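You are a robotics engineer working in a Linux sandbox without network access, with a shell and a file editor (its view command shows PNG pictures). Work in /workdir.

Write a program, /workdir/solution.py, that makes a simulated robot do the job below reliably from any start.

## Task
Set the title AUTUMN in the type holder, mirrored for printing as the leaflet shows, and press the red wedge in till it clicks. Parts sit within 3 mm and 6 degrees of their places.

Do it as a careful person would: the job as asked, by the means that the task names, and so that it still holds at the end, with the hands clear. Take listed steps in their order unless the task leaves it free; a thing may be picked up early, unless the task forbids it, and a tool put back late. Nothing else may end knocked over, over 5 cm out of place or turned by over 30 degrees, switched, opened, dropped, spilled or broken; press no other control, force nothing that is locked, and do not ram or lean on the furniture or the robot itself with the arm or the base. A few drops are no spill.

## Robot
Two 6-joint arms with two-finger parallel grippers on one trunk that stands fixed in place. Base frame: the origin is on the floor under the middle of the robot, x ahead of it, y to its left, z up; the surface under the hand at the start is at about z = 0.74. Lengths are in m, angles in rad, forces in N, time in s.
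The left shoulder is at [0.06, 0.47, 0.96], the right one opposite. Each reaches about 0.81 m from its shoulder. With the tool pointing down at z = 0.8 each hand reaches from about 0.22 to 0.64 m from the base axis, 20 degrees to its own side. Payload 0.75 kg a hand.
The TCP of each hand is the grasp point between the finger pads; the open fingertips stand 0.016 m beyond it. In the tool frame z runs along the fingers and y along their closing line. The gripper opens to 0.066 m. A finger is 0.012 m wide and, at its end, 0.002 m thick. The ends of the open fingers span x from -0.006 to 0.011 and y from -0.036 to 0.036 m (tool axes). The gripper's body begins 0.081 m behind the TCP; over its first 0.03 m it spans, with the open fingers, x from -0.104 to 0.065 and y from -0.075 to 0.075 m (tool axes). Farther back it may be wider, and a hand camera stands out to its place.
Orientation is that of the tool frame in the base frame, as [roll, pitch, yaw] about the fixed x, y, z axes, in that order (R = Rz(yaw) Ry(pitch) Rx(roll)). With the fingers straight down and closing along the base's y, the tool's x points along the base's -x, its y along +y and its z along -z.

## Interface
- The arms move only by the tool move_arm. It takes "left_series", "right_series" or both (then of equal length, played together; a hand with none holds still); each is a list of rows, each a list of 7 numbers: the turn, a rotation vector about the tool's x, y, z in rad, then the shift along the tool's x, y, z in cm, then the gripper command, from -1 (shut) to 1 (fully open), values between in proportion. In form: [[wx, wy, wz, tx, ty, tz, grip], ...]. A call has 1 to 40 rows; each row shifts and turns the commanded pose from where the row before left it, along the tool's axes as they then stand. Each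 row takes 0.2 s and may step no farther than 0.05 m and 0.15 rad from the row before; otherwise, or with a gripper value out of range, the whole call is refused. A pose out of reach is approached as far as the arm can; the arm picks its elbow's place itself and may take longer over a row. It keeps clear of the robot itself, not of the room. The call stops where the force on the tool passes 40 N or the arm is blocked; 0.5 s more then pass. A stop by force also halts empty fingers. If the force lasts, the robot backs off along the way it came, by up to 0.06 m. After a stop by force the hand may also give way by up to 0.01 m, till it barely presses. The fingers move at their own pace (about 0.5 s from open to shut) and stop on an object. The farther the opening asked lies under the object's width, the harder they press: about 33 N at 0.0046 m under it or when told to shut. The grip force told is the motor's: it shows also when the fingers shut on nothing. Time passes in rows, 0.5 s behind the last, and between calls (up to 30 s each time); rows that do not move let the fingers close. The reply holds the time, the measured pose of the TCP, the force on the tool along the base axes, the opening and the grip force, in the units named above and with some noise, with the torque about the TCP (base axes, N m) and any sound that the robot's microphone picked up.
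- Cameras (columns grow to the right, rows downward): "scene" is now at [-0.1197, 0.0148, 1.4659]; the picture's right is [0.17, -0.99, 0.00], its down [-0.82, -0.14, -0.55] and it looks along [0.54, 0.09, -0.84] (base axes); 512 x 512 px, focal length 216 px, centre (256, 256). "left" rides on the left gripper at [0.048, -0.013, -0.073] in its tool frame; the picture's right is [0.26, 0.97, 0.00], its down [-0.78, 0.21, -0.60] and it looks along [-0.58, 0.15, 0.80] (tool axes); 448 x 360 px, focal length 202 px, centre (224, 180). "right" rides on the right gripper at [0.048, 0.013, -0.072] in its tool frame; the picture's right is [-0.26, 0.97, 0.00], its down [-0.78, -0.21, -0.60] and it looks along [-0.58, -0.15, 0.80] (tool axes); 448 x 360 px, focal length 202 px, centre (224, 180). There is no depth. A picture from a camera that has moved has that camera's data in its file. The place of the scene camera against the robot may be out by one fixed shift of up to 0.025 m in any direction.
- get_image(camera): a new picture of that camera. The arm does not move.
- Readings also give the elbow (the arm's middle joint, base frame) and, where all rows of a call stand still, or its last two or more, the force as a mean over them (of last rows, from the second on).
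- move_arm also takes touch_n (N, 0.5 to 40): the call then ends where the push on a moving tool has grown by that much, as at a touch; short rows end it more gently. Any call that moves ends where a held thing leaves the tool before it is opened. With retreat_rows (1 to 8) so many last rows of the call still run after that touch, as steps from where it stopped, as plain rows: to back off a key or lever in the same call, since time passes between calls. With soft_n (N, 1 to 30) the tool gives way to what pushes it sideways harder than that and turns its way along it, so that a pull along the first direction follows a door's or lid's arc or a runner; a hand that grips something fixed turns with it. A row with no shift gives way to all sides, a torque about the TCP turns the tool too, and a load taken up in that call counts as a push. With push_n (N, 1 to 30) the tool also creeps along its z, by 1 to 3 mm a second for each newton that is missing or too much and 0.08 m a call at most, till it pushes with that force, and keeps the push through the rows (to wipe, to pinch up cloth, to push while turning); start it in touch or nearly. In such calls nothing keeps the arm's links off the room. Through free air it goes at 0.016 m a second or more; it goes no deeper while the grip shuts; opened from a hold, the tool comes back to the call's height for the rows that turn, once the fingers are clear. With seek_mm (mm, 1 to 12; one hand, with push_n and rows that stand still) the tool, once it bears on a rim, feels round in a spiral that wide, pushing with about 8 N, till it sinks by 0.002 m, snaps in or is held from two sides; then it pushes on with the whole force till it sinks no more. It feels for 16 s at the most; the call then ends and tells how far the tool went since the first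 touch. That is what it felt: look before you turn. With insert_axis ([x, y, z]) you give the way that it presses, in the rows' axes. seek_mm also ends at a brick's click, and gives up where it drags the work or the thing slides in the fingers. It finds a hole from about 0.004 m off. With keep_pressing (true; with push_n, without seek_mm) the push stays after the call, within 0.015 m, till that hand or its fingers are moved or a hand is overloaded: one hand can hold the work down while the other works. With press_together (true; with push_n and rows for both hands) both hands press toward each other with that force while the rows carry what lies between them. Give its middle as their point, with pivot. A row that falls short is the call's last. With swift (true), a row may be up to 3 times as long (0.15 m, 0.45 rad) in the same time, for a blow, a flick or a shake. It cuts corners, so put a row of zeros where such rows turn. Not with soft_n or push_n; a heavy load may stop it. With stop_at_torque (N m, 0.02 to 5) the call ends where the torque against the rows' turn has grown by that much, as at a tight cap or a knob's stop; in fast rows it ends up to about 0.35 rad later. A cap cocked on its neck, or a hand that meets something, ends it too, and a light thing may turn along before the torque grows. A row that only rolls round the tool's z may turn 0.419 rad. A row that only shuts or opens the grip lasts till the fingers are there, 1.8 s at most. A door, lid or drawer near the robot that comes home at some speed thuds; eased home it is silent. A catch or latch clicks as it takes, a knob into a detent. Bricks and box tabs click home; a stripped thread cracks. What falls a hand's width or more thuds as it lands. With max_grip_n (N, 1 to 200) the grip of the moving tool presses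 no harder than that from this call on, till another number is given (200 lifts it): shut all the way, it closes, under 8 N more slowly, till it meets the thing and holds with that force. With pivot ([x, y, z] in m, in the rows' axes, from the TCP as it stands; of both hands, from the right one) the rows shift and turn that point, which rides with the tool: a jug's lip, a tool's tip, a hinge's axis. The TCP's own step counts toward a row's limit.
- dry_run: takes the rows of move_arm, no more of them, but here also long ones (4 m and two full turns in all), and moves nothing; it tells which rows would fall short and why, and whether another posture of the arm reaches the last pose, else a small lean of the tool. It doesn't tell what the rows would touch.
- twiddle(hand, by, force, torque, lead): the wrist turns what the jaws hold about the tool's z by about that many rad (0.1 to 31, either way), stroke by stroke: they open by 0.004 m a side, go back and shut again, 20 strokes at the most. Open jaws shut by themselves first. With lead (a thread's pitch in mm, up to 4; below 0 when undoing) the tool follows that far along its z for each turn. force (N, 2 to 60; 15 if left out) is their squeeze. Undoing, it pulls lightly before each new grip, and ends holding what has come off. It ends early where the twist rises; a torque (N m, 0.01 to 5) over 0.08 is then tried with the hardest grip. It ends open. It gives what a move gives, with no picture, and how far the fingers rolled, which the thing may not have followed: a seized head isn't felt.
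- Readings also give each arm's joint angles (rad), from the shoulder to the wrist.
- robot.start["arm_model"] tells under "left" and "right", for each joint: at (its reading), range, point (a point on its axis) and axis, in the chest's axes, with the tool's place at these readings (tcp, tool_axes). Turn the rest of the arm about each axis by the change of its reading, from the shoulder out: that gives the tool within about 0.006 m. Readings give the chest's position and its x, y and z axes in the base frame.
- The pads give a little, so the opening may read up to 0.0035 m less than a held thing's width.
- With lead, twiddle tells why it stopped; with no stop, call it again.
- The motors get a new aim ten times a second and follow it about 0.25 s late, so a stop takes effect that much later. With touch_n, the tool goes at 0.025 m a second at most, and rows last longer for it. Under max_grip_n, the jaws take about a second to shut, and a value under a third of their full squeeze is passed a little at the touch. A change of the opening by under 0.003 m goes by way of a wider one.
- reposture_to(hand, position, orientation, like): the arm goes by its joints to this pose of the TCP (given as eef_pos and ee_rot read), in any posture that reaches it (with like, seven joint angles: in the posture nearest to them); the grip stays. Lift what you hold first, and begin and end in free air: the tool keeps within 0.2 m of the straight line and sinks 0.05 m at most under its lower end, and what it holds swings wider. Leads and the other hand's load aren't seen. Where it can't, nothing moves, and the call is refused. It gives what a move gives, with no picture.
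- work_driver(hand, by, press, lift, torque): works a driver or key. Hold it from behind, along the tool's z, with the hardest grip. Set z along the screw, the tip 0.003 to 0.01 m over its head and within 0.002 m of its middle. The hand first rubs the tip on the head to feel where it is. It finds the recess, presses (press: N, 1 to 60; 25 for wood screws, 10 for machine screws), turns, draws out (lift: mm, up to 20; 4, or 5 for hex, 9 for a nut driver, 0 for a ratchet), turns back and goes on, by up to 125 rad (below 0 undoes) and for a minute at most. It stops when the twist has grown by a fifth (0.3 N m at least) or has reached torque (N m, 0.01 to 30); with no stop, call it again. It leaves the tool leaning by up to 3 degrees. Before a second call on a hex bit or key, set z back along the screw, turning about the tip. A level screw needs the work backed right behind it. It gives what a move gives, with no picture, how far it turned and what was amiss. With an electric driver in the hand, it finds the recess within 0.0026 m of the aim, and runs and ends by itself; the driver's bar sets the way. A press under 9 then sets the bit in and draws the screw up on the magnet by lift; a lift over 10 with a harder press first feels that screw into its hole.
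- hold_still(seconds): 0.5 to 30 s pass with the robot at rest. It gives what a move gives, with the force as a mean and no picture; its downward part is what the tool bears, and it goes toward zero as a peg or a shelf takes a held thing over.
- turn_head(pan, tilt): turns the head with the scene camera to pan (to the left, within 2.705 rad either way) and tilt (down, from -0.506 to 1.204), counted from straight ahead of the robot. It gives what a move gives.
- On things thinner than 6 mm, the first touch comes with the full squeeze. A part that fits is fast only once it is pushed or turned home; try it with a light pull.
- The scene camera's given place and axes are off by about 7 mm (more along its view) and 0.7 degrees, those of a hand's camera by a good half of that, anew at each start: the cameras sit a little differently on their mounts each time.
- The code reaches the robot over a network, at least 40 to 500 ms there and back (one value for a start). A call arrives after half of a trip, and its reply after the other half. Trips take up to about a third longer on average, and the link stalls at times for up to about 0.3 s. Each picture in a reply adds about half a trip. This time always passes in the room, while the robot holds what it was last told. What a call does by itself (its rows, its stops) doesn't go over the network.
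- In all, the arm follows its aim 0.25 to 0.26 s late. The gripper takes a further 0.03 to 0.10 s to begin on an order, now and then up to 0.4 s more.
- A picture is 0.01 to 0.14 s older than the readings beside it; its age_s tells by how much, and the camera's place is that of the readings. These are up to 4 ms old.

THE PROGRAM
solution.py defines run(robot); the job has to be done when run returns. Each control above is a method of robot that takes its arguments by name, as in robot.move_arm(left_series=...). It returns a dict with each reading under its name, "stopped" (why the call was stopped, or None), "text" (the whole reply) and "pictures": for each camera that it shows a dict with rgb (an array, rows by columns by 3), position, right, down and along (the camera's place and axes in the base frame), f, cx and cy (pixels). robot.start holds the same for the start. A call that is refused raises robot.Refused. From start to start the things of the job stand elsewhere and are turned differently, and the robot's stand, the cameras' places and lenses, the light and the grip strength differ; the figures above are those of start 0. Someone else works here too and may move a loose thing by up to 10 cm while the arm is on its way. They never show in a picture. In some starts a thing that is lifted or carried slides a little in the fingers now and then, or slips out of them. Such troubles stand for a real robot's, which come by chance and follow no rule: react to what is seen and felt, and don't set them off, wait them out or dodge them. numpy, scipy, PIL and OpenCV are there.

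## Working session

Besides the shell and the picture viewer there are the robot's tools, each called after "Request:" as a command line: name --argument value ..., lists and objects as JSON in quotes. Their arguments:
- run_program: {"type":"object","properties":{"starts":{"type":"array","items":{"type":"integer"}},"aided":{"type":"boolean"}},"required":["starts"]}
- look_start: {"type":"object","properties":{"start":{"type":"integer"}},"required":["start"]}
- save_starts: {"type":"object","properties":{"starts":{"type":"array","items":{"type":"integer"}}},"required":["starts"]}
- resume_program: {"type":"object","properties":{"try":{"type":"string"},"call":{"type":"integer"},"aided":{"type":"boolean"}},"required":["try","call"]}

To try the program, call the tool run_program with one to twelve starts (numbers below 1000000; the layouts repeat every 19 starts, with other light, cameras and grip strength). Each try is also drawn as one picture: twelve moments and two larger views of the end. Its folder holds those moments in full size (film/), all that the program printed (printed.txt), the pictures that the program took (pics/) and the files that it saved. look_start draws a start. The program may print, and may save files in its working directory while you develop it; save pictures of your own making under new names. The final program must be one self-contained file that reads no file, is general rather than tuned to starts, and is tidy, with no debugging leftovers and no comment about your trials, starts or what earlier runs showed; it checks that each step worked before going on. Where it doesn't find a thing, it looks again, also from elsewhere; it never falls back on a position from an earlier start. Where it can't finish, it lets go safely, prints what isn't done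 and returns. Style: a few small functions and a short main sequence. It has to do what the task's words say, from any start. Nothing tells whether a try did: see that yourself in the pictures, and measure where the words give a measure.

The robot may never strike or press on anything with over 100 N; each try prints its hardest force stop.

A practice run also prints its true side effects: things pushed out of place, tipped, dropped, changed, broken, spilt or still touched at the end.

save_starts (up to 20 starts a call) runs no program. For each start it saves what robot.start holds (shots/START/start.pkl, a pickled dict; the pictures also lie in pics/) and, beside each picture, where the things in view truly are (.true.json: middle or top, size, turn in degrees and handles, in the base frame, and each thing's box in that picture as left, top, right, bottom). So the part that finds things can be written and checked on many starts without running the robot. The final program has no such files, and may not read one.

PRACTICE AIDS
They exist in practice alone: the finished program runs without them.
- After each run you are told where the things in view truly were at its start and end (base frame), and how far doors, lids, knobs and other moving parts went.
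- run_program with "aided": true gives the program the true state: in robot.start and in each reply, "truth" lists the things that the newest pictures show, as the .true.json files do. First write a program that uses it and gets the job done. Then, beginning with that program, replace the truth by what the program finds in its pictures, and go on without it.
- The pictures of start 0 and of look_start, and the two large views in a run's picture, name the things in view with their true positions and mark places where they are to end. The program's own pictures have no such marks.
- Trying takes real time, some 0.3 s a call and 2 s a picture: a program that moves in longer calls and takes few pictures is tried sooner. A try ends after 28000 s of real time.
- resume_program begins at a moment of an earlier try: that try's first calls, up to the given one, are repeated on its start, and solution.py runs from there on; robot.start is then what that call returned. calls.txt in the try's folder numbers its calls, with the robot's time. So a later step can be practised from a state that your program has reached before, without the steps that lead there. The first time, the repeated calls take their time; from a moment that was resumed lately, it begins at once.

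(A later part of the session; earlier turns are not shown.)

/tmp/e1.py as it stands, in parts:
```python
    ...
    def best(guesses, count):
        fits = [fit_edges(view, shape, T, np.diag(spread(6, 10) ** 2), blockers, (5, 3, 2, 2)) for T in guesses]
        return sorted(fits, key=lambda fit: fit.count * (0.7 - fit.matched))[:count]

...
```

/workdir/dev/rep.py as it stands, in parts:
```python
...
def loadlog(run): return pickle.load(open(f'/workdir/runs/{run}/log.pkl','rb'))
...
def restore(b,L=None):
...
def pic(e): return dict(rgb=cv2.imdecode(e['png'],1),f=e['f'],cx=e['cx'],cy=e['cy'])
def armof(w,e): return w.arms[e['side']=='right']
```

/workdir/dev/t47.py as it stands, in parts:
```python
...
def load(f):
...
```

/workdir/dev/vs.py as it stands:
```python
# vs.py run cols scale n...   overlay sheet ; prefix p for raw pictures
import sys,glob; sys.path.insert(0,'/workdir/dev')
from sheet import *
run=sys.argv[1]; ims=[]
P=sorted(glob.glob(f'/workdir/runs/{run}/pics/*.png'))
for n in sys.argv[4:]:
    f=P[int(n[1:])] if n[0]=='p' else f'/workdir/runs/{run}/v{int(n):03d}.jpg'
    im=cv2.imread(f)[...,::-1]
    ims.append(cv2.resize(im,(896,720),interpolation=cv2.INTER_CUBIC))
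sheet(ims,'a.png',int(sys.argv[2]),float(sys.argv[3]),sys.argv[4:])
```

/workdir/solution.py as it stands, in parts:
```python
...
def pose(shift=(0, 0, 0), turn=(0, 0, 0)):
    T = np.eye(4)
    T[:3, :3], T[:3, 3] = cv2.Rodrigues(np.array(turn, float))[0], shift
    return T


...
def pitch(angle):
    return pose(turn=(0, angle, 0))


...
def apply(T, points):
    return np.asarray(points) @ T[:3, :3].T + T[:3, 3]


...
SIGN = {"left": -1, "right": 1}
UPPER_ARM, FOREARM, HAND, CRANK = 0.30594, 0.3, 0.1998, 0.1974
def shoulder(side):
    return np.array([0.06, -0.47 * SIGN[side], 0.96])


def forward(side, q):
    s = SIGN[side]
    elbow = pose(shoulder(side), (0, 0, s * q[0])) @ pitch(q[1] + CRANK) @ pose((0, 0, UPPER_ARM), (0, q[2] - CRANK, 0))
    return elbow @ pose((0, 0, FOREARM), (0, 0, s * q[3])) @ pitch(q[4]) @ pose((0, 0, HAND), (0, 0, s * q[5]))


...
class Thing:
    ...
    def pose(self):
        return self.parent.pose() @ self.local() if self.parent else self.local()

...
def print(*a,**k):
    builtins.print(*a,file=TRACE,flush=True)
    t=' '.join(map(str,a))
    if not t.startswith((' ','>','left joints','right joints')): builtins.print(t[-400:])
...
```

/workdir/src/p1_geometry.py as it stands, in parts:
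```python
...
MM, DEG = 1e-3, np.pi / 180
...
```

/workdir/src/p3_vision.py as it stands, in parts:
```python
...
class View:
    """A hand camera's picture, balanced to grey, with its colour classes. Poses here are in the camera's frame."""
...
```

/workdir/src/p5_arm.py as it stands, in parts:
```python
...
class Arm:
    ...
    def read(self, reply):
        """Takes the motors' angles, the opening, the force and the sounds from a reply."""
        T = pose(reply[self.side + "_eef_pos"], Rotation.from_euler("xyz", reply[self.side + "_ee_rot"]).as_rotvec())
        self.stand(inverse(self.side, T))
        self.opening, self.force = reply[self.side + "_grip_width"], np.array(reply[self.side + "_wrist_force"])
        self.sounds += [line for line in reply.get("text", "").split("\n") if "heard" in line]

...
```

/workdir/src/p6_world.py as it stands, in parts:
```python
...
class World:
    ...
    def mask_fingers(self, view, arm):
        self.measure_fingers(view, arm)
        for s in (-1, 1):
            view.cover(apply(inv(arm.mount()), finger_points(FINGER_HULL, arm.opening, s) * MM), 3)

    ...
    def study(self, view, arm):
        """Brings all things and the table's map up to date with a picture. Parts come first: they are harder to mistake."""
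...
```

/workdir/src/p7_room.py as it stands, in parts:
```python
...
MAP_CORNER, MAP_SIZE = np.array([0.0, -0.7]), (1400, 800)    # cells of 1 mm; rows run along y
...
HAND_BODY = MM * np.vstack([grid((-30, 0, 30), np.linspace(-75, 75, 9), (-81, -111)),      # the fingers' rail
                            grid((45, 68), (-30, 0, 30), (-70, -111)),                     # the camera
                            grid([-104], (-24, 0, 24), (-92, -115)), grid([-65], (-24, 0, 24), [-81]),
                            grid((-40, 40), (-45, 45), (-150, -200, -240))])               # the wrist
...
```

View /workdir/runs/024_start2013/film.png

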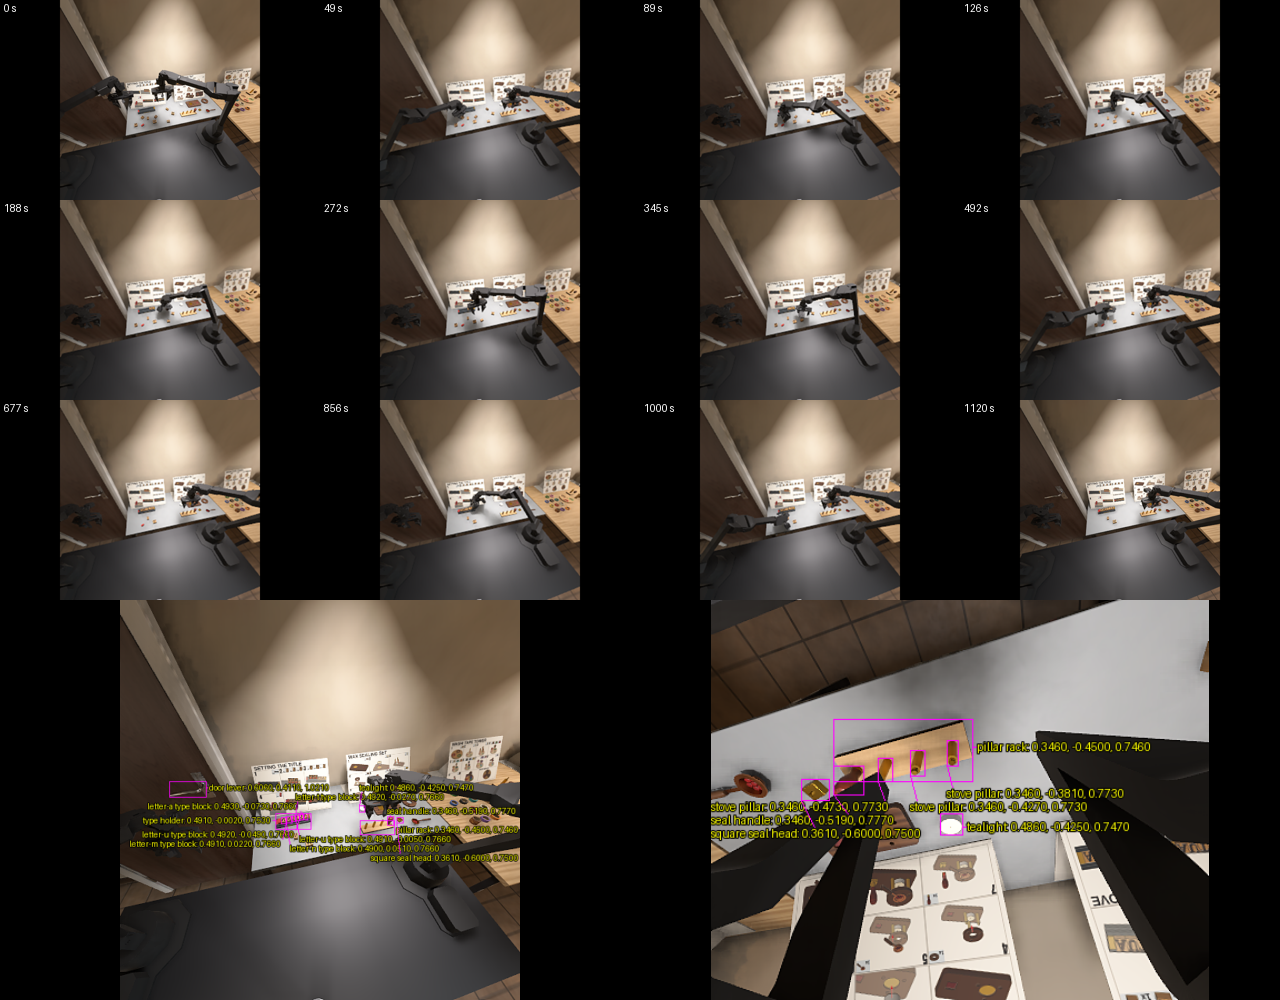

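```bash
cd /workdir; cat > dev/t52.py <<'E'
import sys,pickle,glob; sys.path.insert(0,'/workdir')
from solution import *
np.set_printoptions(suppress=True,precision=3,linewidth=200)
def links(side,q):
    s=SIGN[side]
    elbow = pose(shoulder(side), (0, 0, s * q[0])) @ pitch(q[1] + CRANK) @ pose((0, 0, UPPER_ARM), (0, q[2] - CRANK, 0))
    T=forward(side,q)
    return elbow[:3,3],apply(T,(0,0,-HAND)),T[:3,3]
L=pickle.load(open('runs/024_start2013/log.pkl','rb'))
for c,side,q0,path,q,a0,a,sag in L['moves']:
    if 420<c<450: print(c,side,q,*links(side,q))
E
python dev/t52.py; rm -f trace.txt; sed -n 618,660p runs/024_start2013/trace.txt | cut -c1-200
```

```text
422 left [ 0.769  1.023  0.697  0.003  1.421 -1.909] [0.267 0.27  1.065] [0.48  0.064 1.02 ] [0.479 0.063 0.821]
424 left [ 0.453  0.982  1.033  0.9    1.295 -2.05 ] [0.314 0.346 1.077] [0.558 0.227 0.948] [0.49  0.093 0.817]
426 left [ 0.453  1.009  1.032  0.914  1.282 -2.078] [0.317 0.345 1.069] [0.558 0.228 0.933] [0.489 0.093 0.803]
427 left [ 0.452  1.009  1.033  0.915  1.279 -2.08 ] [0.317 0.345 1.069] [0.558 0.228 0.933] [0.49  0.093 0.803]
428 left [ 0.453  1.009  1.033  0.921  1.274 -2.088] [0.317 0.345 1.069] [0.557 0.228 0.933] [0.49  0.091 0.803]
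429 left [ 0.452  1.01   1.033  0.923  1.277 -2.085] [0.317 0.345 1.069] [0.557 0.228 0.932] [0.49  0.091 0.803]
430 left [ 0.452  1.011  1.031  0.919  1.283 -2.079] [0.317 0.345 1.069] [0.558 0.228 0.932] [0.489 0.092 0.803]
431 left [ 0.452  1.011  1.032  0.918  1.28  -2.087] [0.317 0.345 1.069] [0.558 0.228 0.932] [0.49  0.092 0.802]
432 left [ 0.451  1.038  1.032  0.916  1.259 -2.101] [0.32  0.344 1.061] [0.557 0.229 0.917] [0.49  0.094 0.786]
433 left [ 0.451  1.043  1.031  0.928  1.251 -2.107] [0.32  0.344 1.059] [0.557 0.229 0.914] [0.491 0.093 0.785]
434 left [ 0.451  1.043  1.032  0.925  1.25  -2.115] [0.32  0.344 1.059] [0.557 0.229 0.914] [0.491 0.093 0.784]
435 left [ 0.452  1.043  1.032  0.919  1.249 -2.11 ] [0.32  0.344 1.059] [0.557 0.229 0.914] [0.491 0.094 0.783]
436 left [ 0.451  1.046  1.028  0.919  1.253 -2.106] [0.321 0.344 1.059] [0.557 0.229 0.914] [0.491 0.093 0.783]
437 left [ 0.451  1.044  1.032  0.921  1.254 -2.105] [0.32  0.344 1.059] [0.557 0.229 0.914] [0.49  0.094 0.783]
439 left [ 0.451  1.045  1.03   0.923  1.249 -2.101] [0.321 0.344 1.059] [0.557 0.229 0.914] [0.491 0.093 0.783]
440 left [ 0.451  1.045  1.031  0.925  1.248 -2.1  ] [0.321 0.344 1.059] [0.557 0.229 0.914] [0.491 0.093 0.783]
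441 left [ 0.451  1.047  1.026  0.917  1.258 -2.091] [0.321 0.344 1.058] [0.557 0.229 0.914] [0.49  0.094 0.783]
442 left [ 0.451  1.044  1.032  0.92   1.247 -2.098] [0.321 0.344 1.059] [0.557 0.229 0.914] [0.491 0.094 0.783]
443 left [ 0.451  1.045  1.03   0.926  1.258 -2.098] [0.321 0.344 1.059] [0.557 0.23  0.914] [0.49  0.093 0.784]
444 left [ 0.451  1.046  1.029  0.924  1.258 -2.098] [0.321 0.344 1.058] [0.557 0.229 0.914] [0.49  0.093 0.784]
446 left [ 1.101  0.842  1.354 -0.784  1.16  -1.181] [0.18  0.235 1.115] [0.29  0.018 0.939] [0.4   0.087 0.787]
448 left [ 1.12   0.912  1.326 -0.835  1.128 -1.125] [0.179 0.223 1.096] [0.282 0.011 0.911] [0.399 0.077 0.762]
449 left [ 1.121  0.922  1.329 -0.859  1.121 -1.108] [0.18  0.222 1.093] [0.281 0.012 0.905] [0.401 0.077 0.759]
!! call 431 ['the left forearm leant on something, up to 9 N']
      follow ask [-8.8  0.   0.   0.  -1.1 -3.9] miss [ 8.3 -0.   1.3 -0.6 -2.3 -3.5] play [-51  10 -10  -7   1  -2]
    settle 6 FAIL from [-13.3 0.5 -3.4 0.5 -0.5 0.5] to [0.5 1.1 -4.4 0.7 0.2 0.0] F [ 4.6 -5.1  2. ]
!! call 432 ['the left forearm leant on something, up to 16 N']
      follow ask [ -5.5  31.8   0.    0.  -27.8 -19.8] miss [ 5.  -4.2  0.3 -2.7  6.2  6.1] play [-56  12 -10  -5  -1  -1]
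!! call 433 ['the left forearm leant on something, up to 11 N']
      follow ask [ -6.8   6.3   0.   10.7  -5.5 -11.6] miss [ 6.5 -1.4 -1.8  2.2 -1.6  4.7] play [-63  13  -8   2  -1  -1]
!! call 434 ['the left forearm leant on something, up to 11 N']
      follow ask [-4.8  0.   0.  -9.2  1.1  0. ] miss [ 4.8 -0.4  1.6  5.5 -2.7 -7.7] play [-67  14 -10  -7   4   6]
!! call 435 ['the left forearm leant on something, up to 12 N']
      follow ask [-5.1  0.   0.  -3.9  1.8  7. ] miss [ 5.5  0.3 -0.5 -1.5 -2.2 -1.6] play [-73  13  -9  -5   6   8]
!! call 436 ['the left forearm leant on something, up to 12 N']
      follow ask [-5.6  0.   0.   1.6  2.7  1.6] miss [ 5.4  2.1 -3.7 -1.5  0.7  1.8] play [-78  11  -6   3   6   6]
!! call 437 ['the left forearm leant on something, up to 13 N']
      follow ask [-5.7  0.   0.   1.3  2.6  0. ] miss [ 5.5 -2.   4.   0.7 -1.3  1.5] play [-84  13 -10   2   7   5]
    settle 6 FAIL from [-19.4 0.0 -4.2 0.7 0.2 0.0] to [-0.2 1.2 -3.1 0.2 -0.2 0.2] F [-0.3 -6.   2.8]
  look 108 call 438 l 0.5s N+0.72/28 M+0.63/40 U-0.54/17 wedge+0.70/35 holder+0.60/75 jump [-0.3 -0.4 0.4 -0.0 -0.5 0.1]
!! call 439 ['the left forearm leant on something, up to 13 N']
      follow ask [-6.6  0.   0.   0.  -2.   7.5] miss [ 6.8  1.3 -2.5  1.5 -3.2 -3.8] play [-91  12  -7   1   2   8]
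!! call 440 ['the left forearm leant on something, up to 14 N']
      follow ask [-6.8  0.   0.  -2.6  5.2  5.2] miss [ 6.4 -0.1  1.1  4.7 -5.6 -4. ] play [-97  12  -8  -6   7  12]
!! call 441 ['the left forearm leant on something, up to 17 N']
      follow ask [-6.7  0.   0.  -3.   5.1  2.5] miss [ 6.8  1.9 -4.5 -4.9  4.9  6.5] play [-104   10   -4   -2    1    1]
!! call 442 ['the left forearm leant on something, up to 17 N']
      follow ask [-6.5  0.   0.   2.5 -1.5 -3.7] miss [ 6.4 -2.4  5.5  0.9 -9.5 -3.5] play [-110   13   -9    1   -2   -1]
!! call 443 ['the left forearm leant on something, up to 17 N']
      follow ask [-6.5  0.   0.   1.6  5.4  0. ] miss [ 6.2  1.  -1.8  4.2  4.9  0.7] play [-116   12   -8   -3    1   -2]
!! call 444 ['the left forearm leant on something, up to 18 N']
      follow ask [-6.2  0.   0.  -4.5 -3.3  0. ] miss [ 6.3  0.4 -0.8  2.3  3.2  0.1] play [-123   11   -7   -5   -5   -2]
    settle 6 FAIL from [-0.4 1.4 -3.8 0.3 -0.3 -0.6] to [-0.7 1.3 -4.0 0.0 -0.1 -0.3] F [-6.1 -4.8  4.6]
!! call 445 ['the left forearm leant on something, up to 18 N']
> put_down call 445  wedge 
> carry call 445  wedge [0.41  0.08  0.776]
!! call 446 ['the left forearm leant on something, up to 21 N']
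      follow ask [  659.5  -201.    296.5 -1704.5   -93.1   921.4] miss [-10.3  -1.9  28.1  -1.2  -2.2  -5.6] play [-2 12  4 -2 -1  2]
  look 109 call 447 l 0.7s T-1.00/5 N+0.94/71 M+0.81/70 U+0.83/42 wedge+1.00/24 holder+0.86/120 jump [-0.8 0.3 -0.1 -0.4 -0.4 0.1]
      follow ask [ 21.2  70.4 -24.8 -61.4 -26.7  63.5] miss [-2.2 -0.9 -3.1 10.3 -5.9 -7.3] play [ 2 12 -3 -1 -2  1]
    settle 1  from [-1.1 9.3 23.9 -0.4 2.6 1.4] to [-0.9 -1.1 -0.7 -0.5 0.6 -0.1] F [-4.   9.8  2.7]
      follow ask [  0.   14.9   0.  -14.3  -5.9  13.4] miss [ 1.4 -4.5  2.8 -9.  -0.3  3.2] play [ 1 12 -6 -2 -2  1]
      follow ask [ 0.   4.1  0.   4.6 -1.   0. ] miss [ 0.4 -1.1 -5.3 -4.8  4.9  0.4] play [ 0 13 -1  6 -6  1]
      follow ask [ 0.   0.   7.9  3.3 -6.9  0. ] miss [-0.3  0.2 -7.5 -4.2  5.2  1.3] play [  0  13  11  11 -12   0]
    settle 3 FAIL from [-0.9 -1.1 6.3 -0.5 0.6 -0.1] to [1.6 -1.2 2.5 -0.2 -0.5 -0.4] F [ 0.8 -0.6  7.5]
      follow ask [  0.1 -70.3  16.3  18.1  36.3 -43.9] miss [ 0.9 12.3  1.5  2.3 -1.6 -0.1] play [  1 -12   3   2   2  -1]
```

```bash
cd /workdir; ls runs/024_start2013/film | head -20; ls runs/024_start2013/pics | head -5; ls shots | head -30; python - <<'E'
import json,glob
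for f in sorted(glob.glob('/workdir/shots/*/pics/000_scene.true.json'))[:19]:
    d=json.load(open(f))
    d=d if isinstance(d,list) else d.get('things',d)
    print(f.split('/')[3],[(t['name'],t.get('middle') or t.get('top'),t.get('size')) for t in d if 'lever' in t['name'] or 'leaflet' in t['name'] or 'door' in t['name']])
E
```

```text
00_0s.png
01_49s.png
02_89s.png
03_126s.png
04_188s.png
05_272s.png
06_345s.png
07_492s.png
08_677s.png
09_856s.png
10_1000s.png
11_1120s.png
000_left.json
000_left.png
000_right.json
000_right.png
000_scene.json
0
1
10
101
107
11
12
120
126
13
14
15
16
17
18
2
20
25
3
31
39
4
44
5
50
58
6
63
69
7
0 []
1 [('type leaflet', None, [0.42, 0.193, 0.265])]
10 [('door lever', None, None)]
101 [('door lever', None, None), ('type leaflet', None, [0.42, 0.193, 0.265])]
107 []
11 [('type leaflet', None, [0.42, 0.193, 0.265]), ('door lever', None, None)]
12 [('type leaflet', None, [0.42, 0.193, 0.265])]
120 [('door lever', None, None), ('type leaflet', None, [0.42, 0.193, 0.265])]
126 [('type leaflet', None, [0.42, 0.193, 0.265])]
13 [('type leaflet', None, [0.42, 0.193, 0.265])]
14 []
15 [('type leaflet', None, [0.42, 0.193, 0.265])]
16 [('type leaflet', None, [0.42, 0.193, 0.265])]
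17 [('door lever', None, None)]
18 [('type leaflet', None, [0.42, 0.193, 0.265])]
2 []
20 []
25 [('door lever', None, None), ('type leaflet', None, [0.42, 0.193, 0.265])]
3 [('type leaflet', None, [0.42, 0.193, 0.265])]
```

View /workdir/runs/024_start2013/film/09_856s.png

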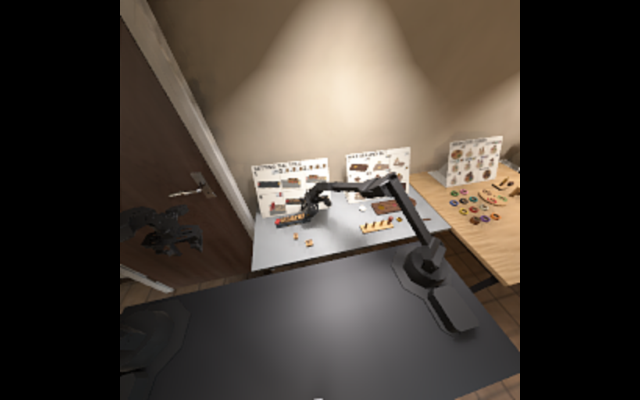

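```bash
cd /workdir; cat shots/25/pics/000_scene.true.json | head -c 2500; echo; cat runs/024_start2013/pics/000_scene.json; ls runs/024_start2013/pics | wc -l; python dev/vs.py 024_start2013 3 0.5 0 1 2 3 4 5 107 108 106
```

```text
{"time_s": 0.0, "things": [{"name": "type holder", "centre": [0.444, 0.094, 0.753], "size": [0.194, 0.06, 0.027], "yaw": -88.0, "tilt": 0, "foot_top_z": [0.74, 0.767], "box": [190, 196, 244, 215]}, {"name": "letter-a type block", "centre": [0.341, 0.198, 0.752], "size": [0.025, 0.03, 0.023], "yaw": 145.0, "tilt": 0, "foot_top_z": [0.74, 0.763], "box": [180, 224, 193, 235]}, {"name": "letter-u type block", "centre": [0.329, 0.0, 0.752], "size": [0.023, 0.03, 0.023], "yaw": 156.0, "tilt": 0, "foot_top_z": [0.74, 0.763], "box": [238, 224, 249, 235]}, {"name": "letter-t type block", "centre": [0.424, -0.117, 0.752], "size": [0.021, 0.03, 0.023], "yaw": 152.0, "tilt": 0, "foot_top_z": [0.74, 0.763], "box": [269, 201, 279, 211]}, {"name": "letter-u type block", "centre": [0.499, 0.29, 0.752], "size": [0.023, 0.03, 0.023], "yaw": 112.0, "tilt": 0, "foot_top_z": [0.74, 0.763], "box": [161, 190, 170, 201]}, {"name": "letter-m type block", "centre": [0.351, -0.097, 0.752], "size": [0.031, 0.03, 0.023], "yaw": 115.0, "tilt": 0, "foot_top_z": [0.74, 0.763], "box": [265, 217, 277, 229]}, {"name": "letter-n type block", "centre": [0.37, 0.253, 0.752], "size": [0.027, 0.03, 0.023], "yaw": 33.0, "tilt": 0, "foot_top_z": [0.74, 0.763], "box": [166, 217, 178, 229]}, {"name": "locking wedge", "centre": [0.43, 0.243, 0.75], "size": [0.014, 0.029, 0.02], "yaw": -152.0, "tilt": 0, "foot_top_z": [0.74, 0.759], "box": [171, 205, 181, 214]}, {"name": "letter-w type block", "centre": [0.326, 0.083, 0.752], "size": [0.035, 0.03, 0.023], "yaw": -86.0, "tilt": 0, "foot_top_z":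 [0.74, 0.763], "box": [214, 226, 225, 237]}, {"name": "stove pillar", "centre": [0.346, -0.231, 0.773], "size": [0.012, 0.012, 0.056], "yaw": -90.0, "tilt": 0, "foot_top_z": [0.745, 0.801], "box": [307, 213, 313, 224]}, {"name": "door lever", "centre": [0.606, 0.562, 1.021], "handles": [[0.528, 0.592, 1.022]], "moves": "turns", "axis": [-1.0, 0.0, 0.0], "pivot": [0.586, 0.522, 1.02], "now": -0.0, "shut_open": [0.0, 40.0], "box": [7, 114, 57, 131]}, {"name": "stove pillar", "centre": [0.346, -0.277, 0.773], "size": [0.012, 0.012, 0.056], "yaw": -90.0, "tilt": 0, "foot_top_z": [0.745, 0.801], "box": [319, 212, 326, 223]}, {"name": "letter-v type block", "centre": [0.381, 0.145, 0.752], "size": [0.019, 0.03, 0.023], "yaw": -95.0, "tilt": 0, "foot_top_z": [0.74, 0.763], "box": [199, 214, 206, 224]}, {"name": "type leaflet", "centre": [0.627, 0.046, 0.873], "size": [0.42, 0.193, 0.265], "yaw": -90.0, "tilt": 0, "foot
{"position": [-0.1053, -0.0218, 1.4844], "right": [-0.2098, -0.9777, 0.0], "down": [-0.6993, 0.15, -0.6989], "along": [0.6834, -0.1466, -0.7152], "f": 205.3, "cx": 256.0, "cy": 256.0, "age_s": 0.027}258
```

```bash
cd /workdir; cat > dev/t53.py <<'E'
import json,sys,cv2,numpy as np
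out=[]
for st in sys.argv[1:]:
    c=json.load(open(f'shots/{st}/pics/000_scene.json')); im=cv2.imread(f'shots/{st}/pics/000_scene.png'); s=3
    im=cv2.resize((255*(im/255.)**0.6).astype(np.uint8),None,fx=s,fy=s,interpolation=cv2.INTER_CUBIC)
    th=json.load(open(f'shots/{st}/pics/000_scene.true.json'))['things']
    V=[t for t in th if 'letter-v' in t['name']][0]['centre']
    R=np.array([c['right'],c['down'],c['along']])
    def P(p):
        q=R@(np.array(p)-c['position']); return tuple(((q[:2]/q[2]*c['f']+(c['cx'],c['cy']))*s).astype(int))
    for dx,col in((0.19,(0,0,255)),(0.34,(0,255,0))):
        for dy in (0.2,0.25,0.3):
            cv2.line(im,P((V[0]+dx,V[1]+dy,0.0)),P((V[0]+dx,V[1]+dy,1.4)),col,1)
    for dy in (0.2,0.25): cv2.line(im,P((0.2,V[1]+dy,0.74)),P((0.75,V[1]+dy,0.74)),(255,0,0),1)
    out.append(im[:900,:800])
cv2.imwrite('pics/a.png',np.hstack(out))
E
python dev/t53.py 25 120
```

```text
(no output)
```

View /workdir/pics/a.png

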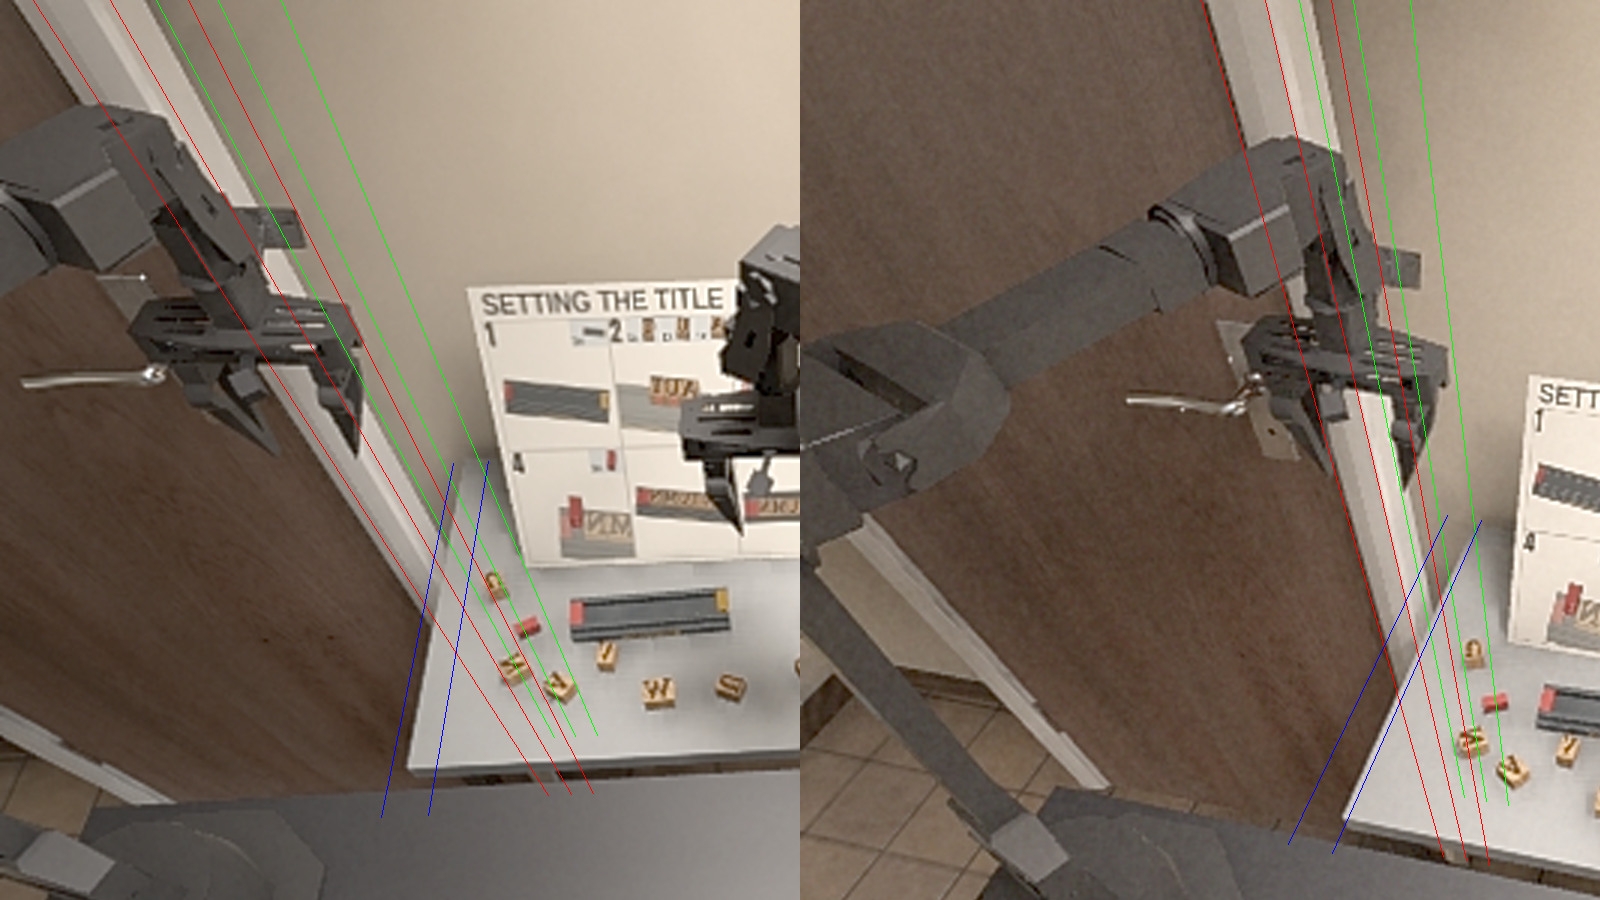

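```bash
cd /workdir; cat > dev/t54.py <<'E'
import sys,pickle,glob,os; sys.path.insert(0,'/workdir')
exec(''.join(open(f).read() for f in sorted(glob.glob('/workdir/src/p*.py'))))
import json
np.set_printoptions(suppress=True,precision=3,linewidth=200)
for f in sorted(glob.glob('runs/0[12][0-9]_*/log.pkl')):
    run=f.split('/')[1]
    if run<(sys.argv[1] if sys.argv[1:] else '019'): continue
    st=int(run.split('start')[1])%19
    V=[t for t in json.load(open(f'shots/{st}/pics/000_scene.true.json'))['things'] if 'letter-v' in t['name']]
    if not V: V=[t for c in ('left','right') for t in json.load(open(f'shots/{st}/pics/000_{c}.true.json'))['things'] if 'letter-v' in t['name']]
    V=V[0]['centre']
    L=pickle.load(open(f,'rb')); best=(1,); bh=(1,)
    for c,side,q0,path,q,a0,a,sag in L['moves']:
        for p,r in zip([q0]+path,path):
            for qq in np.linspace(p,r,6):
                T=forward(side,qq); W=apply(T,(0,0,-HAND))
                d=norm(np.maximum([V[0]+0.19-W[0],V[1]+0.235-W[1]],0))
                if d<best[0]: best=(d,c,side,W)
                H=apply(T,HAND_BODY[:-12]); d=norm(np.maximum((V[0]+0.19,V[1]+0.235)-H[:,:2],0),axis=1).min()
                if d<bh[0]: bh=(d,c,side)
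    ro=np.nonzero(L['table']['roomy'].any(1))[0].max()*MM+MAP_CORNER[1]
    foot=np.argmax(L['table']['leaflet'][int((V[1]+0.235+0.7)*1000)]>0)*MM
    print(run,'wrist %.0f'%(best[0]*1e3),best[1:3],'hand %.0f'%(bh[0]*1e3),bh[1:],'roomy edge - V.y %.3f'%(ro-V[1]),'foot - V.x %.3f'%(foot-V[0]))
E
python dev/t54.py
```

```text
019_start1022 wrist 152 (111, 'left') hand 81 (263, 'left') roomy edge - V.y 0.190 foot - V.x 0.202
019_start147768 wrist 85 (22, 'left') hand 54 (22, 'left') roomy edge - V.y 0.654 foot - V.x 0.168
019_start18998 wrist 78 (332, 'left') hand 39 (339, 'left') roomy edge - V.y 0.193 foot - V.x 0.185
019_start3 wrist 133 (254, 'left') hand 44 (294, 'left') roomy edge - V.y 0.378 foot - V.x 0.143
019_start380001 wrist 145 (192, 'left') hand 45 (48, 'left') roomy edge - V.y 0.605 foot - V.x 0.177
019_start4025 wrist 131 (303, 'left') hand 55 (303, 'left') roomy edge - V.y 0.196 foot - V.x 0.153
019_start57037 wrist 79 (340, 'left') hand 15 (340, 'left') roomy edge - V.y 0.477 foot - V.x 0.174
019_start767678 wrist 95 (300, 'left') hand 41 (291, 'left') roomy edge - V.y 0.194 foot - V.x 0.170
019_start9 wrist 142 (292, 'left') hand 61 (285, 'left') roomy edge - V.y 0.604 foot - V.x 0.167
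020_start3 wrist 131 (271, 'left') hand 41 (299, 'left') roomy edge - V.y 0.201 foot - V.x 0.151
020_start380001 wrist 126 (51, 'left') hand 47 (51, 'left') roomy edge - V.y 0.443 foot - V.x 0.173
020_start767678 wrist 183 (181, 'left') hand 111 (16, 'left') roomy edge - V.y 0.195 foot - V.x 0.172
021_start1022 wrist 137 (410, 'left') hand 77 (458, 'left') roomy edge - V.y 0.185 foot - V.x 0.193
021_start3 wrist 114 (827, 'left') hand 43 (178, 'left') roomy edge - V.y 0.213 foot - V.x 0.150
021_start380001 wrist 126 (49, 'left') hand 48 (49, 'left') roomy edge - V.y 0.495 foot - V.x 0.187
021_start767678 wrist 121 (616, 'left') hand 63 (640, 'left') roomy edge - V.y 0.196 foot - V.x 0.172
022_start2001 wrist 92 (2, 'left') hand 0 (2, 'left') roomy edge - V.y 0.201 foot - V.x 0.147
022_start2002 wrist 197 (232, 'left') hand 97 (236, 'left') roomy edge - V.y 0.541 foot - V.x 0.171
022_start2003 wrist 139 (141, 'left') hand 62 (302, 'left') roomy edge - V.y 0.462 foot - V.x 0.182
022_start2004 wrist 144 (235, 'left') hand 58 (2, 'left') roomy edge - V.y 0.202 foot - V.x 0.163
022_start2005 wrist 112 (185, 'left') hand 43 (191, 'left') roomy edge - V.y 0.199 foot - V.x 0.171
022_start2006 wrist 130 (404, 'left') hand 72 (402, 'left') roomy edge - V.y 0.366 foot - V.x 0.165
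022_start2007 wrist 137 (213, 'left') hand 37 (221, 'left') roomy edge - V.y 0.604 foot - V.x 0.164
022_start4025 wrist 131 (227, 'left') hand 55 (227, 'left') roomy edge - V.y 0.202 foot - V.x 0.160
023_start2008 wrist 126 (70, 'left') hand 52 (70, 'left') roomy edge - V.y 0.314 foot - V.x 0.165
023_start2009 wrist 97 (117, 'left') hand 52 (117, 'left') roomy edge - V.y 0.200 foot - V.x 0.184
023_start2010 wrist 94 (461, 'left') hand 30 (461, 'left') roomy edge - V.y 0.754 foot - V.x 0.186
023_start2011 wrist 131 (313, 'left') hand 54 (313, 'left') roomy edge - V.y 0.654 foot - V.x 0.151
023_start2012 wrist 78 (401, 'left') hand 41 (310, 'left') roomy edge - V.y 0.334 foot - V.x 0.178
023_start2013 wrist 111 (528, 'left') hand 20 (408, 'left') roomy edge - V.y 0.205 foot - V.x 0.168
023_start2014 wrist 145 (18, 'left') hand 57 (16, 'left') roomy edge - V.y 0.199 foot - V.x 0.187
023_start2015 wrist 138 (167, 'left') hand 42 (44, 'left') roomy edge - V.y 0.190 foot - V.x 0.166
024_start2010 wrist 164 (388, 'left') hand 71 (324, 'left') roomy edge - V.y 0.191 foot - V.x 0.169
024_start2013 wrist 10 (424, 'left') hand 26 (441, 'left') roomy edge - V.y 0.704 foot - V.x 0.182
024_start2014 wrist 146 (16, 'left') hand 58 (16, 'left') roomy edge - V.y 0.199 foot - V.x 0.173
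024_start2016 wrist 141 (332, 'left') hand 71 (350, 'left') roomy edge - V.y 0.190 foot - V.x 0.174
024_start2017 wrist 44 (473, 'left') hand 41 (180, 'left') roomy edge - V.y 0.199 foot - V.x 0.152
024_start2018 wrist 131 (488, 'left') hand 59 (16, 'left') roomy edge - V.y 0.198 foot - V.x 0.157
```

```bash
cd /workdir; cat > dev/t55.py <<'E'
import sys,pickle,glob,os; sys.path.insert(0,'/workdir')
exec(''.join(open(f).read() for f in sorted(glob.glob('/workdir/src/p*.py'))))
import json
np.set_printoptions(suppress=True,precision=3,linewidth=200)
L=pickle.load(open('runs/022_start2001/log.pkl','rb'))
for c,side,q0,path,q,a0,a,sag in L['moves'][:4]:
    print(c,side,forward(side,q0)[:3,3],[forward(side,p)[:3,3] for p in path])
    for qq in [q0]+path:
        H=apply(forward(side,qq),HAND_BODY); print('   ',H[:,0].max(),H[:,1].max())
for st in range(19):
    V=[t for c in ('scene','left','right') for t in json.load(open(f'shots/{st}/pics/000_{c}.true.json'))['things'] if 'letter-v' in t['name']]
    print(st,V[0]['centre'],end='; ')
ims=[]
for run in ('024_start2013','022_start2007','019_start147768','020_start380001','022_start2003','019_start3'):
    T=pickle.load(open(f'runs/{run}/log.pkl','rb'))['table']
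    m=np.dstack([T['bare']*100,T['roomy']*200,(T['leaflet']>0)*100]).astype(np.uint8)
    ims.append(cv2.resize(np.ascontiguousarray(m[200:,:750].transpose(1,0,2)[::-1,::-1]),None,fx=0.45,fy=0.45))
cv2.imwrite('pics/a.png',np.vstack([np.hstack(ims[:3]),np.hstack(ims[3:])]))
E
python dev/t55.py
```

```text
1 right [ 0.351 -0.009  0.953] [array([ 0.351, -0.009,  0.953]), array([ 0.351, -0.009,  0.953]), array([ 0.27, -0.36,  0.96]), array([ 0.27, -0.36,  0.96]), array([ 0.27, -0.36,  0.96])]
    0.4565565520933139 0.0677936967114046
    0.45655655209331397 0.0677936967114046
    0.45655655209331397 0.0677936967114046
    0.37399999999999994 -0.285
    0.37399999999999994 -0.285
    0.37399999999999994 -0.285
2 left [0.478 0.364 0.979] [array([0.478, 0.364, 0.979]), array([0.478, 0.364, 0.979]), array([0.3 , 0.13, 0.93]), array([0.3 , 0.13, 0.93]), array([0.3 , 0.13, 0.93])]
    0.5837120330800618 0.4387111237826067
    0.5837120330800618 0.4387111237826067
    0.5837120330800618 0.4387111237826067
    0.4123743978971635 0.2100716602626637
    0.4123743978971635 0.2100716602626637
    0.4123743978971635 0.2100716602626637
4 left [0.3  0.13 0.93] [array([0.3 , 0.13, 0.93]), array([0.3 , 0.13, 0.93]), array([0.37, 0.13, 0.93]), array([0.37, 0.13, 0.93]), array([0.37, 0.13, 0.93])]
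    0.41129106007766847 0.2093876003858672
    0.4112910600776685 0.20938760038586723
    0.4112910600776685 0.20938760038586723
    0.4629814132234148 0.21170188308725618
    0.4629814132234148 0.21170188308725618
    0.4629814132234148 0.21170188308725618
6 left [0.37  0.132 0.924] [array([0.37 , 0.132, 0.924]), array([0.37 , 0.132, 0.924]), array([0.41, 0.13, 0.93]), array([0.41, 0.13, 0.93]), array([0.41, 0.13, 0.93])]
    0.4644976417607137 0.21286609690252736
    0.4644976417607137 0.2128660969025274
    0.4644976417607137 0.2128660969025274
    0.4738192629885516 0.20449430589525908
    0.4738192629885516 0.20449430589525908
    0.4738192629885516 0.20449430589525908
0 [0.381, 0.095, 0.752]; 1 [0.331, -0.005, 0.752]; 2 [0.431, 0.045, 0.752]; 3 [0.381, -0.005, 0.752]; 4 [0.381, 0.095, 0.752]; 5 [0.431, 0.045, 0.752]; 6 [0.381, 0.145, 0.752]; 7 [0.381, 0.095, 0.752]; 8 [0.381, -0.055, 0.752]; 9 [0.381, 0.095, 0.752]; 10 [0.431, 0.095, 0.752]; 11 [0.431, 0.045, 0.752]; 12 [0.381, 0.095, 0.752]; 13 [0.381, -0.005, 0.752]; 14 [0.431, 0.045, 0.752]; 15 [0.431, -0.055, 0.752]; 16 [0.431, 0.045, 0.752]; 17 [0.431, -0.005, 0.752]; 18 [0.381, -0.005, 0.752]; 
```

View /workdir/pics/a.png

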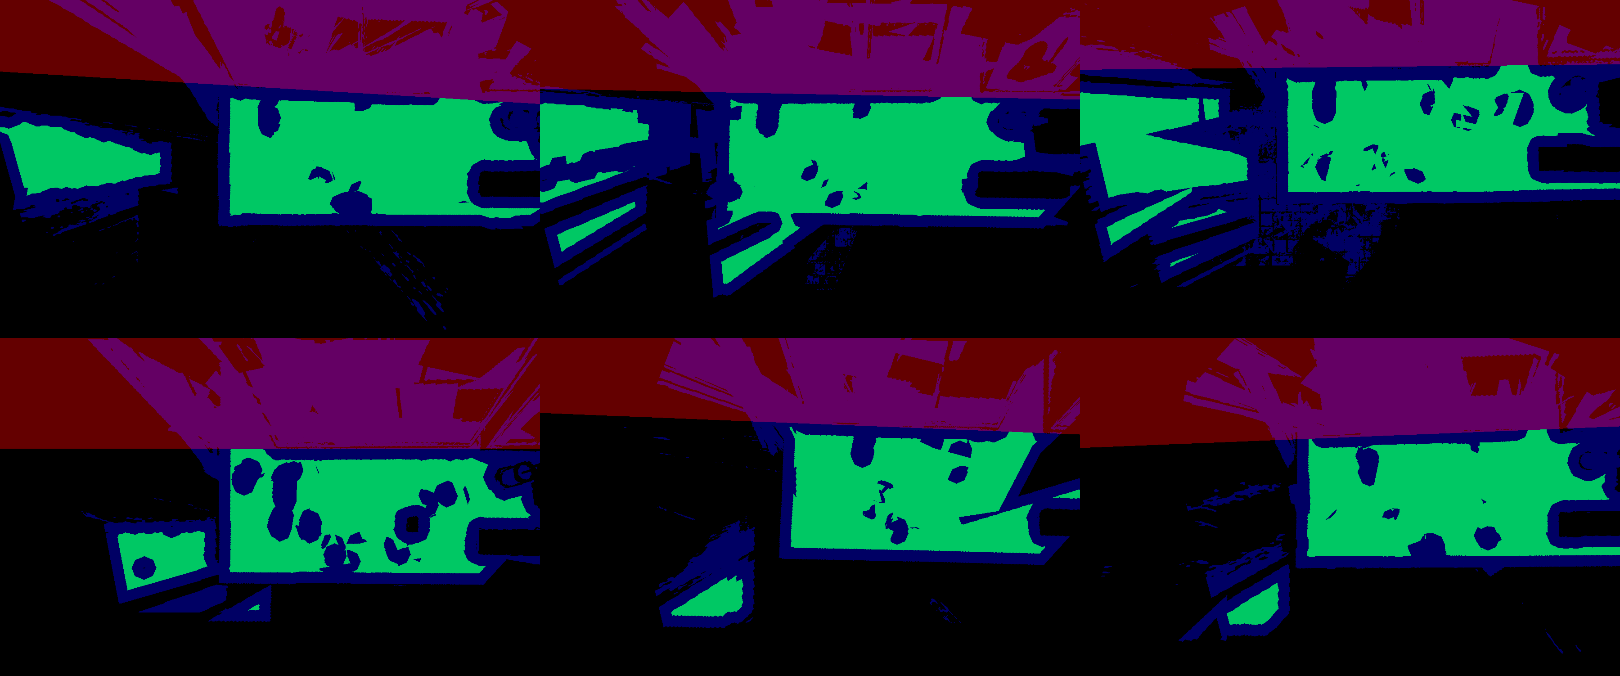

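```bash
cd /workdir; cat dev/rep.py; echo ------; cat dev/t51.py; echo -----; cat dev/t50.py
```

```text
# replay of new-format logs
exec(open('/workdir/dev/lib.py').read())
import json
def loadlog(run): return pickle.load(open(f'/workdir/runs/{run}/log.pkl','rb'))
START={'left_eef_pos':[0.27,0.1,1.07],'left_ee_rot':[3.129,0,3.138],'left_grip_width':0.066,'right_eef_pos':[0.27,-0.1,1.07],'right_ee_rot':[3.129,0,3.138],'right_grip_width':0.066,'left_wrist_force':[0,0,0],'right_wrist_force':[0,0,0]}
def restore(b,L=None):
    s=pickle.loads(b); w=World(FakeRobot(START)); w.belief.x,w.belief.P=s['x'].copy(),s['P'].copy()
    for a,d in zip(w.arms,s['arms']): vars(a).update(d)
    ts=[]; w.active=s.get('active') and w.arms[s['active']=='right']
    for d in s['things']:
        t=Thing.__new__(Thing); vars(t).update(d); t.belief=w.belief; ts.append(t)
        if t.kind=='holder': w.holder=t
        else: w.parts.append(t)
    for t in ts:
        if getattr(t,'grip',None): t.grip=Grip(w.arms[t.grip[0]=='right'],*t.grip[1:])
        t.parent={None:None,'holder':w.holder,'left':w.arms[0],'right':w.arms[1]}[t.parent]
    if L is not None and 'table' in L: vars(w.table).update(leaflet=L['table']['leaflet'].astype(np.float32),roomy=L['table']['roomy'].copy(),bare=L['table']['bare'].copy())
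    return w
def pic(e): return dict(rgb=cv2.imdecode(e['png'],1),f=e['f'],cx=e['cx'],cy=e['cy'])
def armof(w,e): return w.arms[e['side']=='right']
------
exec(open('/workdir/dev/rep.py').read())
L=loadlog('023_start2014'); e=L['log'][30]; w=restore(e['before'],L); a=armof(w,e); v=View(pic(e)); w.mask_fingers(v,a); w.study(v,a)
p=[p for p in w.loose('U') if p.is_stray()][0]
print(gap(w.holder.pose(),p.pose())/spread(1,1))
h=w.heights(but=p)
for nm,G in (('set',[g for _,g in setting_grips(w,1)]),('stray',list(stray_grips(w,'U')))):
    r=sorted([(ease(h,g,p.pose()),g.arm.reserve(p.pose()@g.tool),g) for g in G],key=lambda x:-x[0])
    r=[x for x in r if x[1]>0]
    for x in r[:5]:
        g=x[2]; P=apply(p.pose()@g.tool,hand_points(g.opening)); c=P[:,2]-TABLE-at(h,P); i=c.argmin()
        print(nm,'%.2f %.2f'%x[:2],g.arm.side,g.tool[:3,2].round(2),g.opening,'worst pt',hand_points(g.opening)[i]*1e3,'h',at(h,P)[i])
-----
# holder's match at entry looks: as believed, and with the belief shifted
exec(open('/workdir/dev/rep.py').read())
rng=np.random.default_rng(0); good=[];bad=[]
for run in sys.argv[1:]:
    L=loadlog(run)
    for e in L['log']:
        w=restore(e['before']); a=armof(w,e); h=w.held(a)
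        if not h or not w.holder or len(w.row())>0: continue
        g=gap(w.holder.pose(),h[0].pose())
        if abs(g[1])>0.004 or g[2]>0.046 or abs(g[0])>0.09: continue
        v=View(pic(e)); w.mask_fingers(v,a); w.follow(v,a,h[0])
        guess,doubt,sure=w.expected(a,w.holder)
        f=best_fit(v,w.holder.shape,guess,doubt,w.blockers(a,w.holder)); good.append(f.matched)
        for k in range(6):
            s=np.r_[rng.choice([-1,1])*rng.uniform(0.01,0.08),0,0] if k<3 else np.r_[rng.normal(0,0.03,2),0]
            if norm(s)<0.01: continue
            f=best_fit(v,w.holder.shape,guess@pose(s),doubt,w.blockers(a,w.holder))
            if f.count>12: bad.append(f.matched)
print(len(good),np.sort(good)[:15].round(2)); print(len(bad),np.sort(bad)[::-1][:25].round(2))
```

```bash
cd /workdir; cat dev/lib.py | head -20; cat > dev/t56.py <<'E'
# the table's maps from survey pictures alone
exec(open('/workdir/dev/rep.py').read())
import glob,re
from multiprocessing import Pool
def one(job):
    run,n=job; L=loadlog(run); w=restore(L['log'][n+6]['before']); tb=w.table; tb.leaflet=L['table']['leaflet'].astype(np.float32)
    st=int(run.split('start')[1])%19
    V=[t for c in ('scene','left','right') for t in json.load(open(f'shots/{st}/pics/000_{c}.true.json'))['things'] if 'letter-v' in t['name']][0]['centre']
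    for e in L['log'][n:n+6]:
        w=restore(e['before']); w.table=tb; a=armof(w,e); v=View(pic(e)); w.mask_fingers(v,a); w.study(v,a)
    r,c=np.nonzero(tb.roomy); y=r*MM+MAP_CORNER[1]-V[1]; x=c*MM-V[0]
    m=np.dstack([tb.bare*100,tb.roomy*200,(tb.leaflet>0)*100]).astype(np.uint8)
    return f'{run} {n}: left {y.max():.3f} front {x.min():.3f} area {len(r)//1000}',cv2.resize(np.ascontiguousarray(m[200:1300,100:650].transpose(1,0,2)[::-1,::-1]),None,fx=0.24,fy=0.24,interpolation=cv2.INTER_AREA)
jobs=[]
for f in sorted(glob.glob('runs/02[2-4]_*/trace.txt')):
    n=0;k=0
    for l in open(f):
        if l.startswith('  look '): n=int(l.split()[1])+1
        if l.startswith('> survey'):
            k+=1
            if k<=3: jobs.append((f.split('/')[1],n))
with Pool(4) as p: out=p.map(one,jobs)
for t,_ in out: print(t)
ims=[m for _,m in out]; ims+= [ims[0]*0]*(-len(ims)%6)
cv2.imwrite('pics/a.png',np.vstack([np.hstack(ims[i:i+6]) for i in range(0,len(ims),6)]))
E
nproc; time python dev/t56.py | paste - - 
```

```text
import sys,glob,pickle,time
sys.path.insert(0,'/workdir/dev')
from sheet import *
for f in sorted(glob.glob('/workdir/src/p*.py')): exec(compile(open(f).read(),f,'exec'))
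np.set_printoptions(suppress=True,linewidth=200,precision=3)
class FakeRobot:
    def __init__(s,start): s.start=start
def draw(w,arm,view,rgb,s=2):
    o=cv2.resize(np.ascontiguousarray((255*(rgb/255.)**0.7).astype(np.uint8)),None,fx=s,fy=s,interpolation=cv2.INTER_CUBIC)
    c,_=cv2.findContours(cv2.resize(view.free,None,fx=s,fy=s,interpolation=0),cv2.RETR_LIST,cv2.CHAIN_APPROX_SIMPLE); cv2.drawContours(o,c,-1,(0,0,255),1)
    for t in w.things():
        T=inv(arm.camera())@t.pose()
        e,ol=visible_edges(view,t.shape,T,w.blockers(arm,t),t.parent is not arm)
        for p in view.project(apply(T,e[:,:2].mean(1))): cv2.circle(o,tuple(int(x) for x in ((p+.5)*s-.5)*16),16,(0,255,0) if t.seen else (255,0,255),-1,cv2.LINE_AA,4)
        if len(e):
            p=view.project(T[:3,3])*s; f=getattr(t,'fit',None)
            cv2.putText(o,t.kind+(' %.2f'%f.matched if f else ''),(int(p[0])+20,int(p[1])-20),0,0.6,(255,255,0),2)
    return o
def report(w,truth):
    for t in w.things():
2
022_start2001 0: left 0.197 front -0.108 area 93	022_start2002 0: left 0.200 front -0.110 area 102
022_start2003 0: left 0.195 front -0.107 area 77	022_start2003 61: left 0.197 front -0.110 area 101
022_start2004 0: left 0.202 front -0.120 area 92	022_start2005 0: left 0.197 front -0.102 area 85
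022_start2005 17: left 0.199 front -0.105 area 91	022_start2006 0: left 0.196 front -0.109 area 94
022_start2006 14: left 0.196 front -0.110 area 99	022_start2007 0: left 0.190 front -0.108 area 97
022_start2007 28: left 0.188 front -0.114 area 106	022_start4025 0: left 0.201 front -0.107 area 90
023_start2008 0: left 0.195 front -0.105 area 90	023_start2008 26: left 0.194 front -0.108 area 96
023_start2008 67: left 0.198 front -0.114 area 103	023_start2009 0: left 0.189 front -0.109 area 85
023_start2009 8: left 0.189 front -0.110 area 85	023_start2009 20: left 0.193 front -0.108 area 74
023_start2010 0: left 0.187 front -0.111 area 87	023_start2010 29: left 0.184 front -0.109 area 95
023_start2010 97: left 0.195 front -0.108 area 97	023_start2011 0: left 0.195 front -0.111 area 96
023_start2011 42: left 0.191 front -0.111 area 105	023_start2011 87: left 0.194 front -0.112 area 105
023_start2012 0: left 0.195 front -0.100 area 96	023_start2012 19: left 0.199 front -0.106 area 98
023_start2012 76: left 0.202 front -0.105 area 102	023_start2013 0: left 0.197 front -0.111 area 93
023_start2013 7: left 0.198 front -0.114 area 90	023_start2013 41: left 0.205 front -0.102 area 94
023_start2014 0: left 0.193 front -0.112 area 95	023_start2014 20: left 0.193 front -0.112 area 107
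023_start2014 31: left 0.191 front -0.108 area 100	023_start2015 0: left 0.194 front -0.105 area 76
023_start2015 36: left 0.192 front -0.106 area 106	023_start2015 72: left 0.190 front -0.106 area 101
024_start2010 0: left 0.189 front -0.107 area 89	024_start2010 21: left 0.188 front -0.115 area 98
024_start2010 37: left 0.187 front -0.108 area 105	024_start2013 0: left 0.196 front -0.112 area 92
024_start2013 32: left 0.197 front -0.113 area 102	024_start2013 78: left 0.196 front -0.109 area 120
024_start2014 0: left 0.194 front -0.112 area 96	024_start2014 18: left 0.194 front -0.112 area 107
024_start2014 76: left 0.199 front -0.104 area 122	024_start2016 0: left 0.195 front -0.109 area 89
024_start2016 8: left 0.195 front -0.108 area 90	024_start2016 79: left 0.191 front -0.106 area 117
024_start2017 0: left 0.194 front -0.117 area 98	024_start2017 29: left 0.198 front -0.116 area 99
024_start2017 44: left 0.204 front -0.128 area 107	024_start2018 0: left 0.190 front -0.111 area 99
024_start2018 47: left 0.193 front -0.112 area 116	024_start2018 83: left 0.194 front -0.109 area 118
real	1m35.368s
user	3m6.036s
sys	0m1.316s
```

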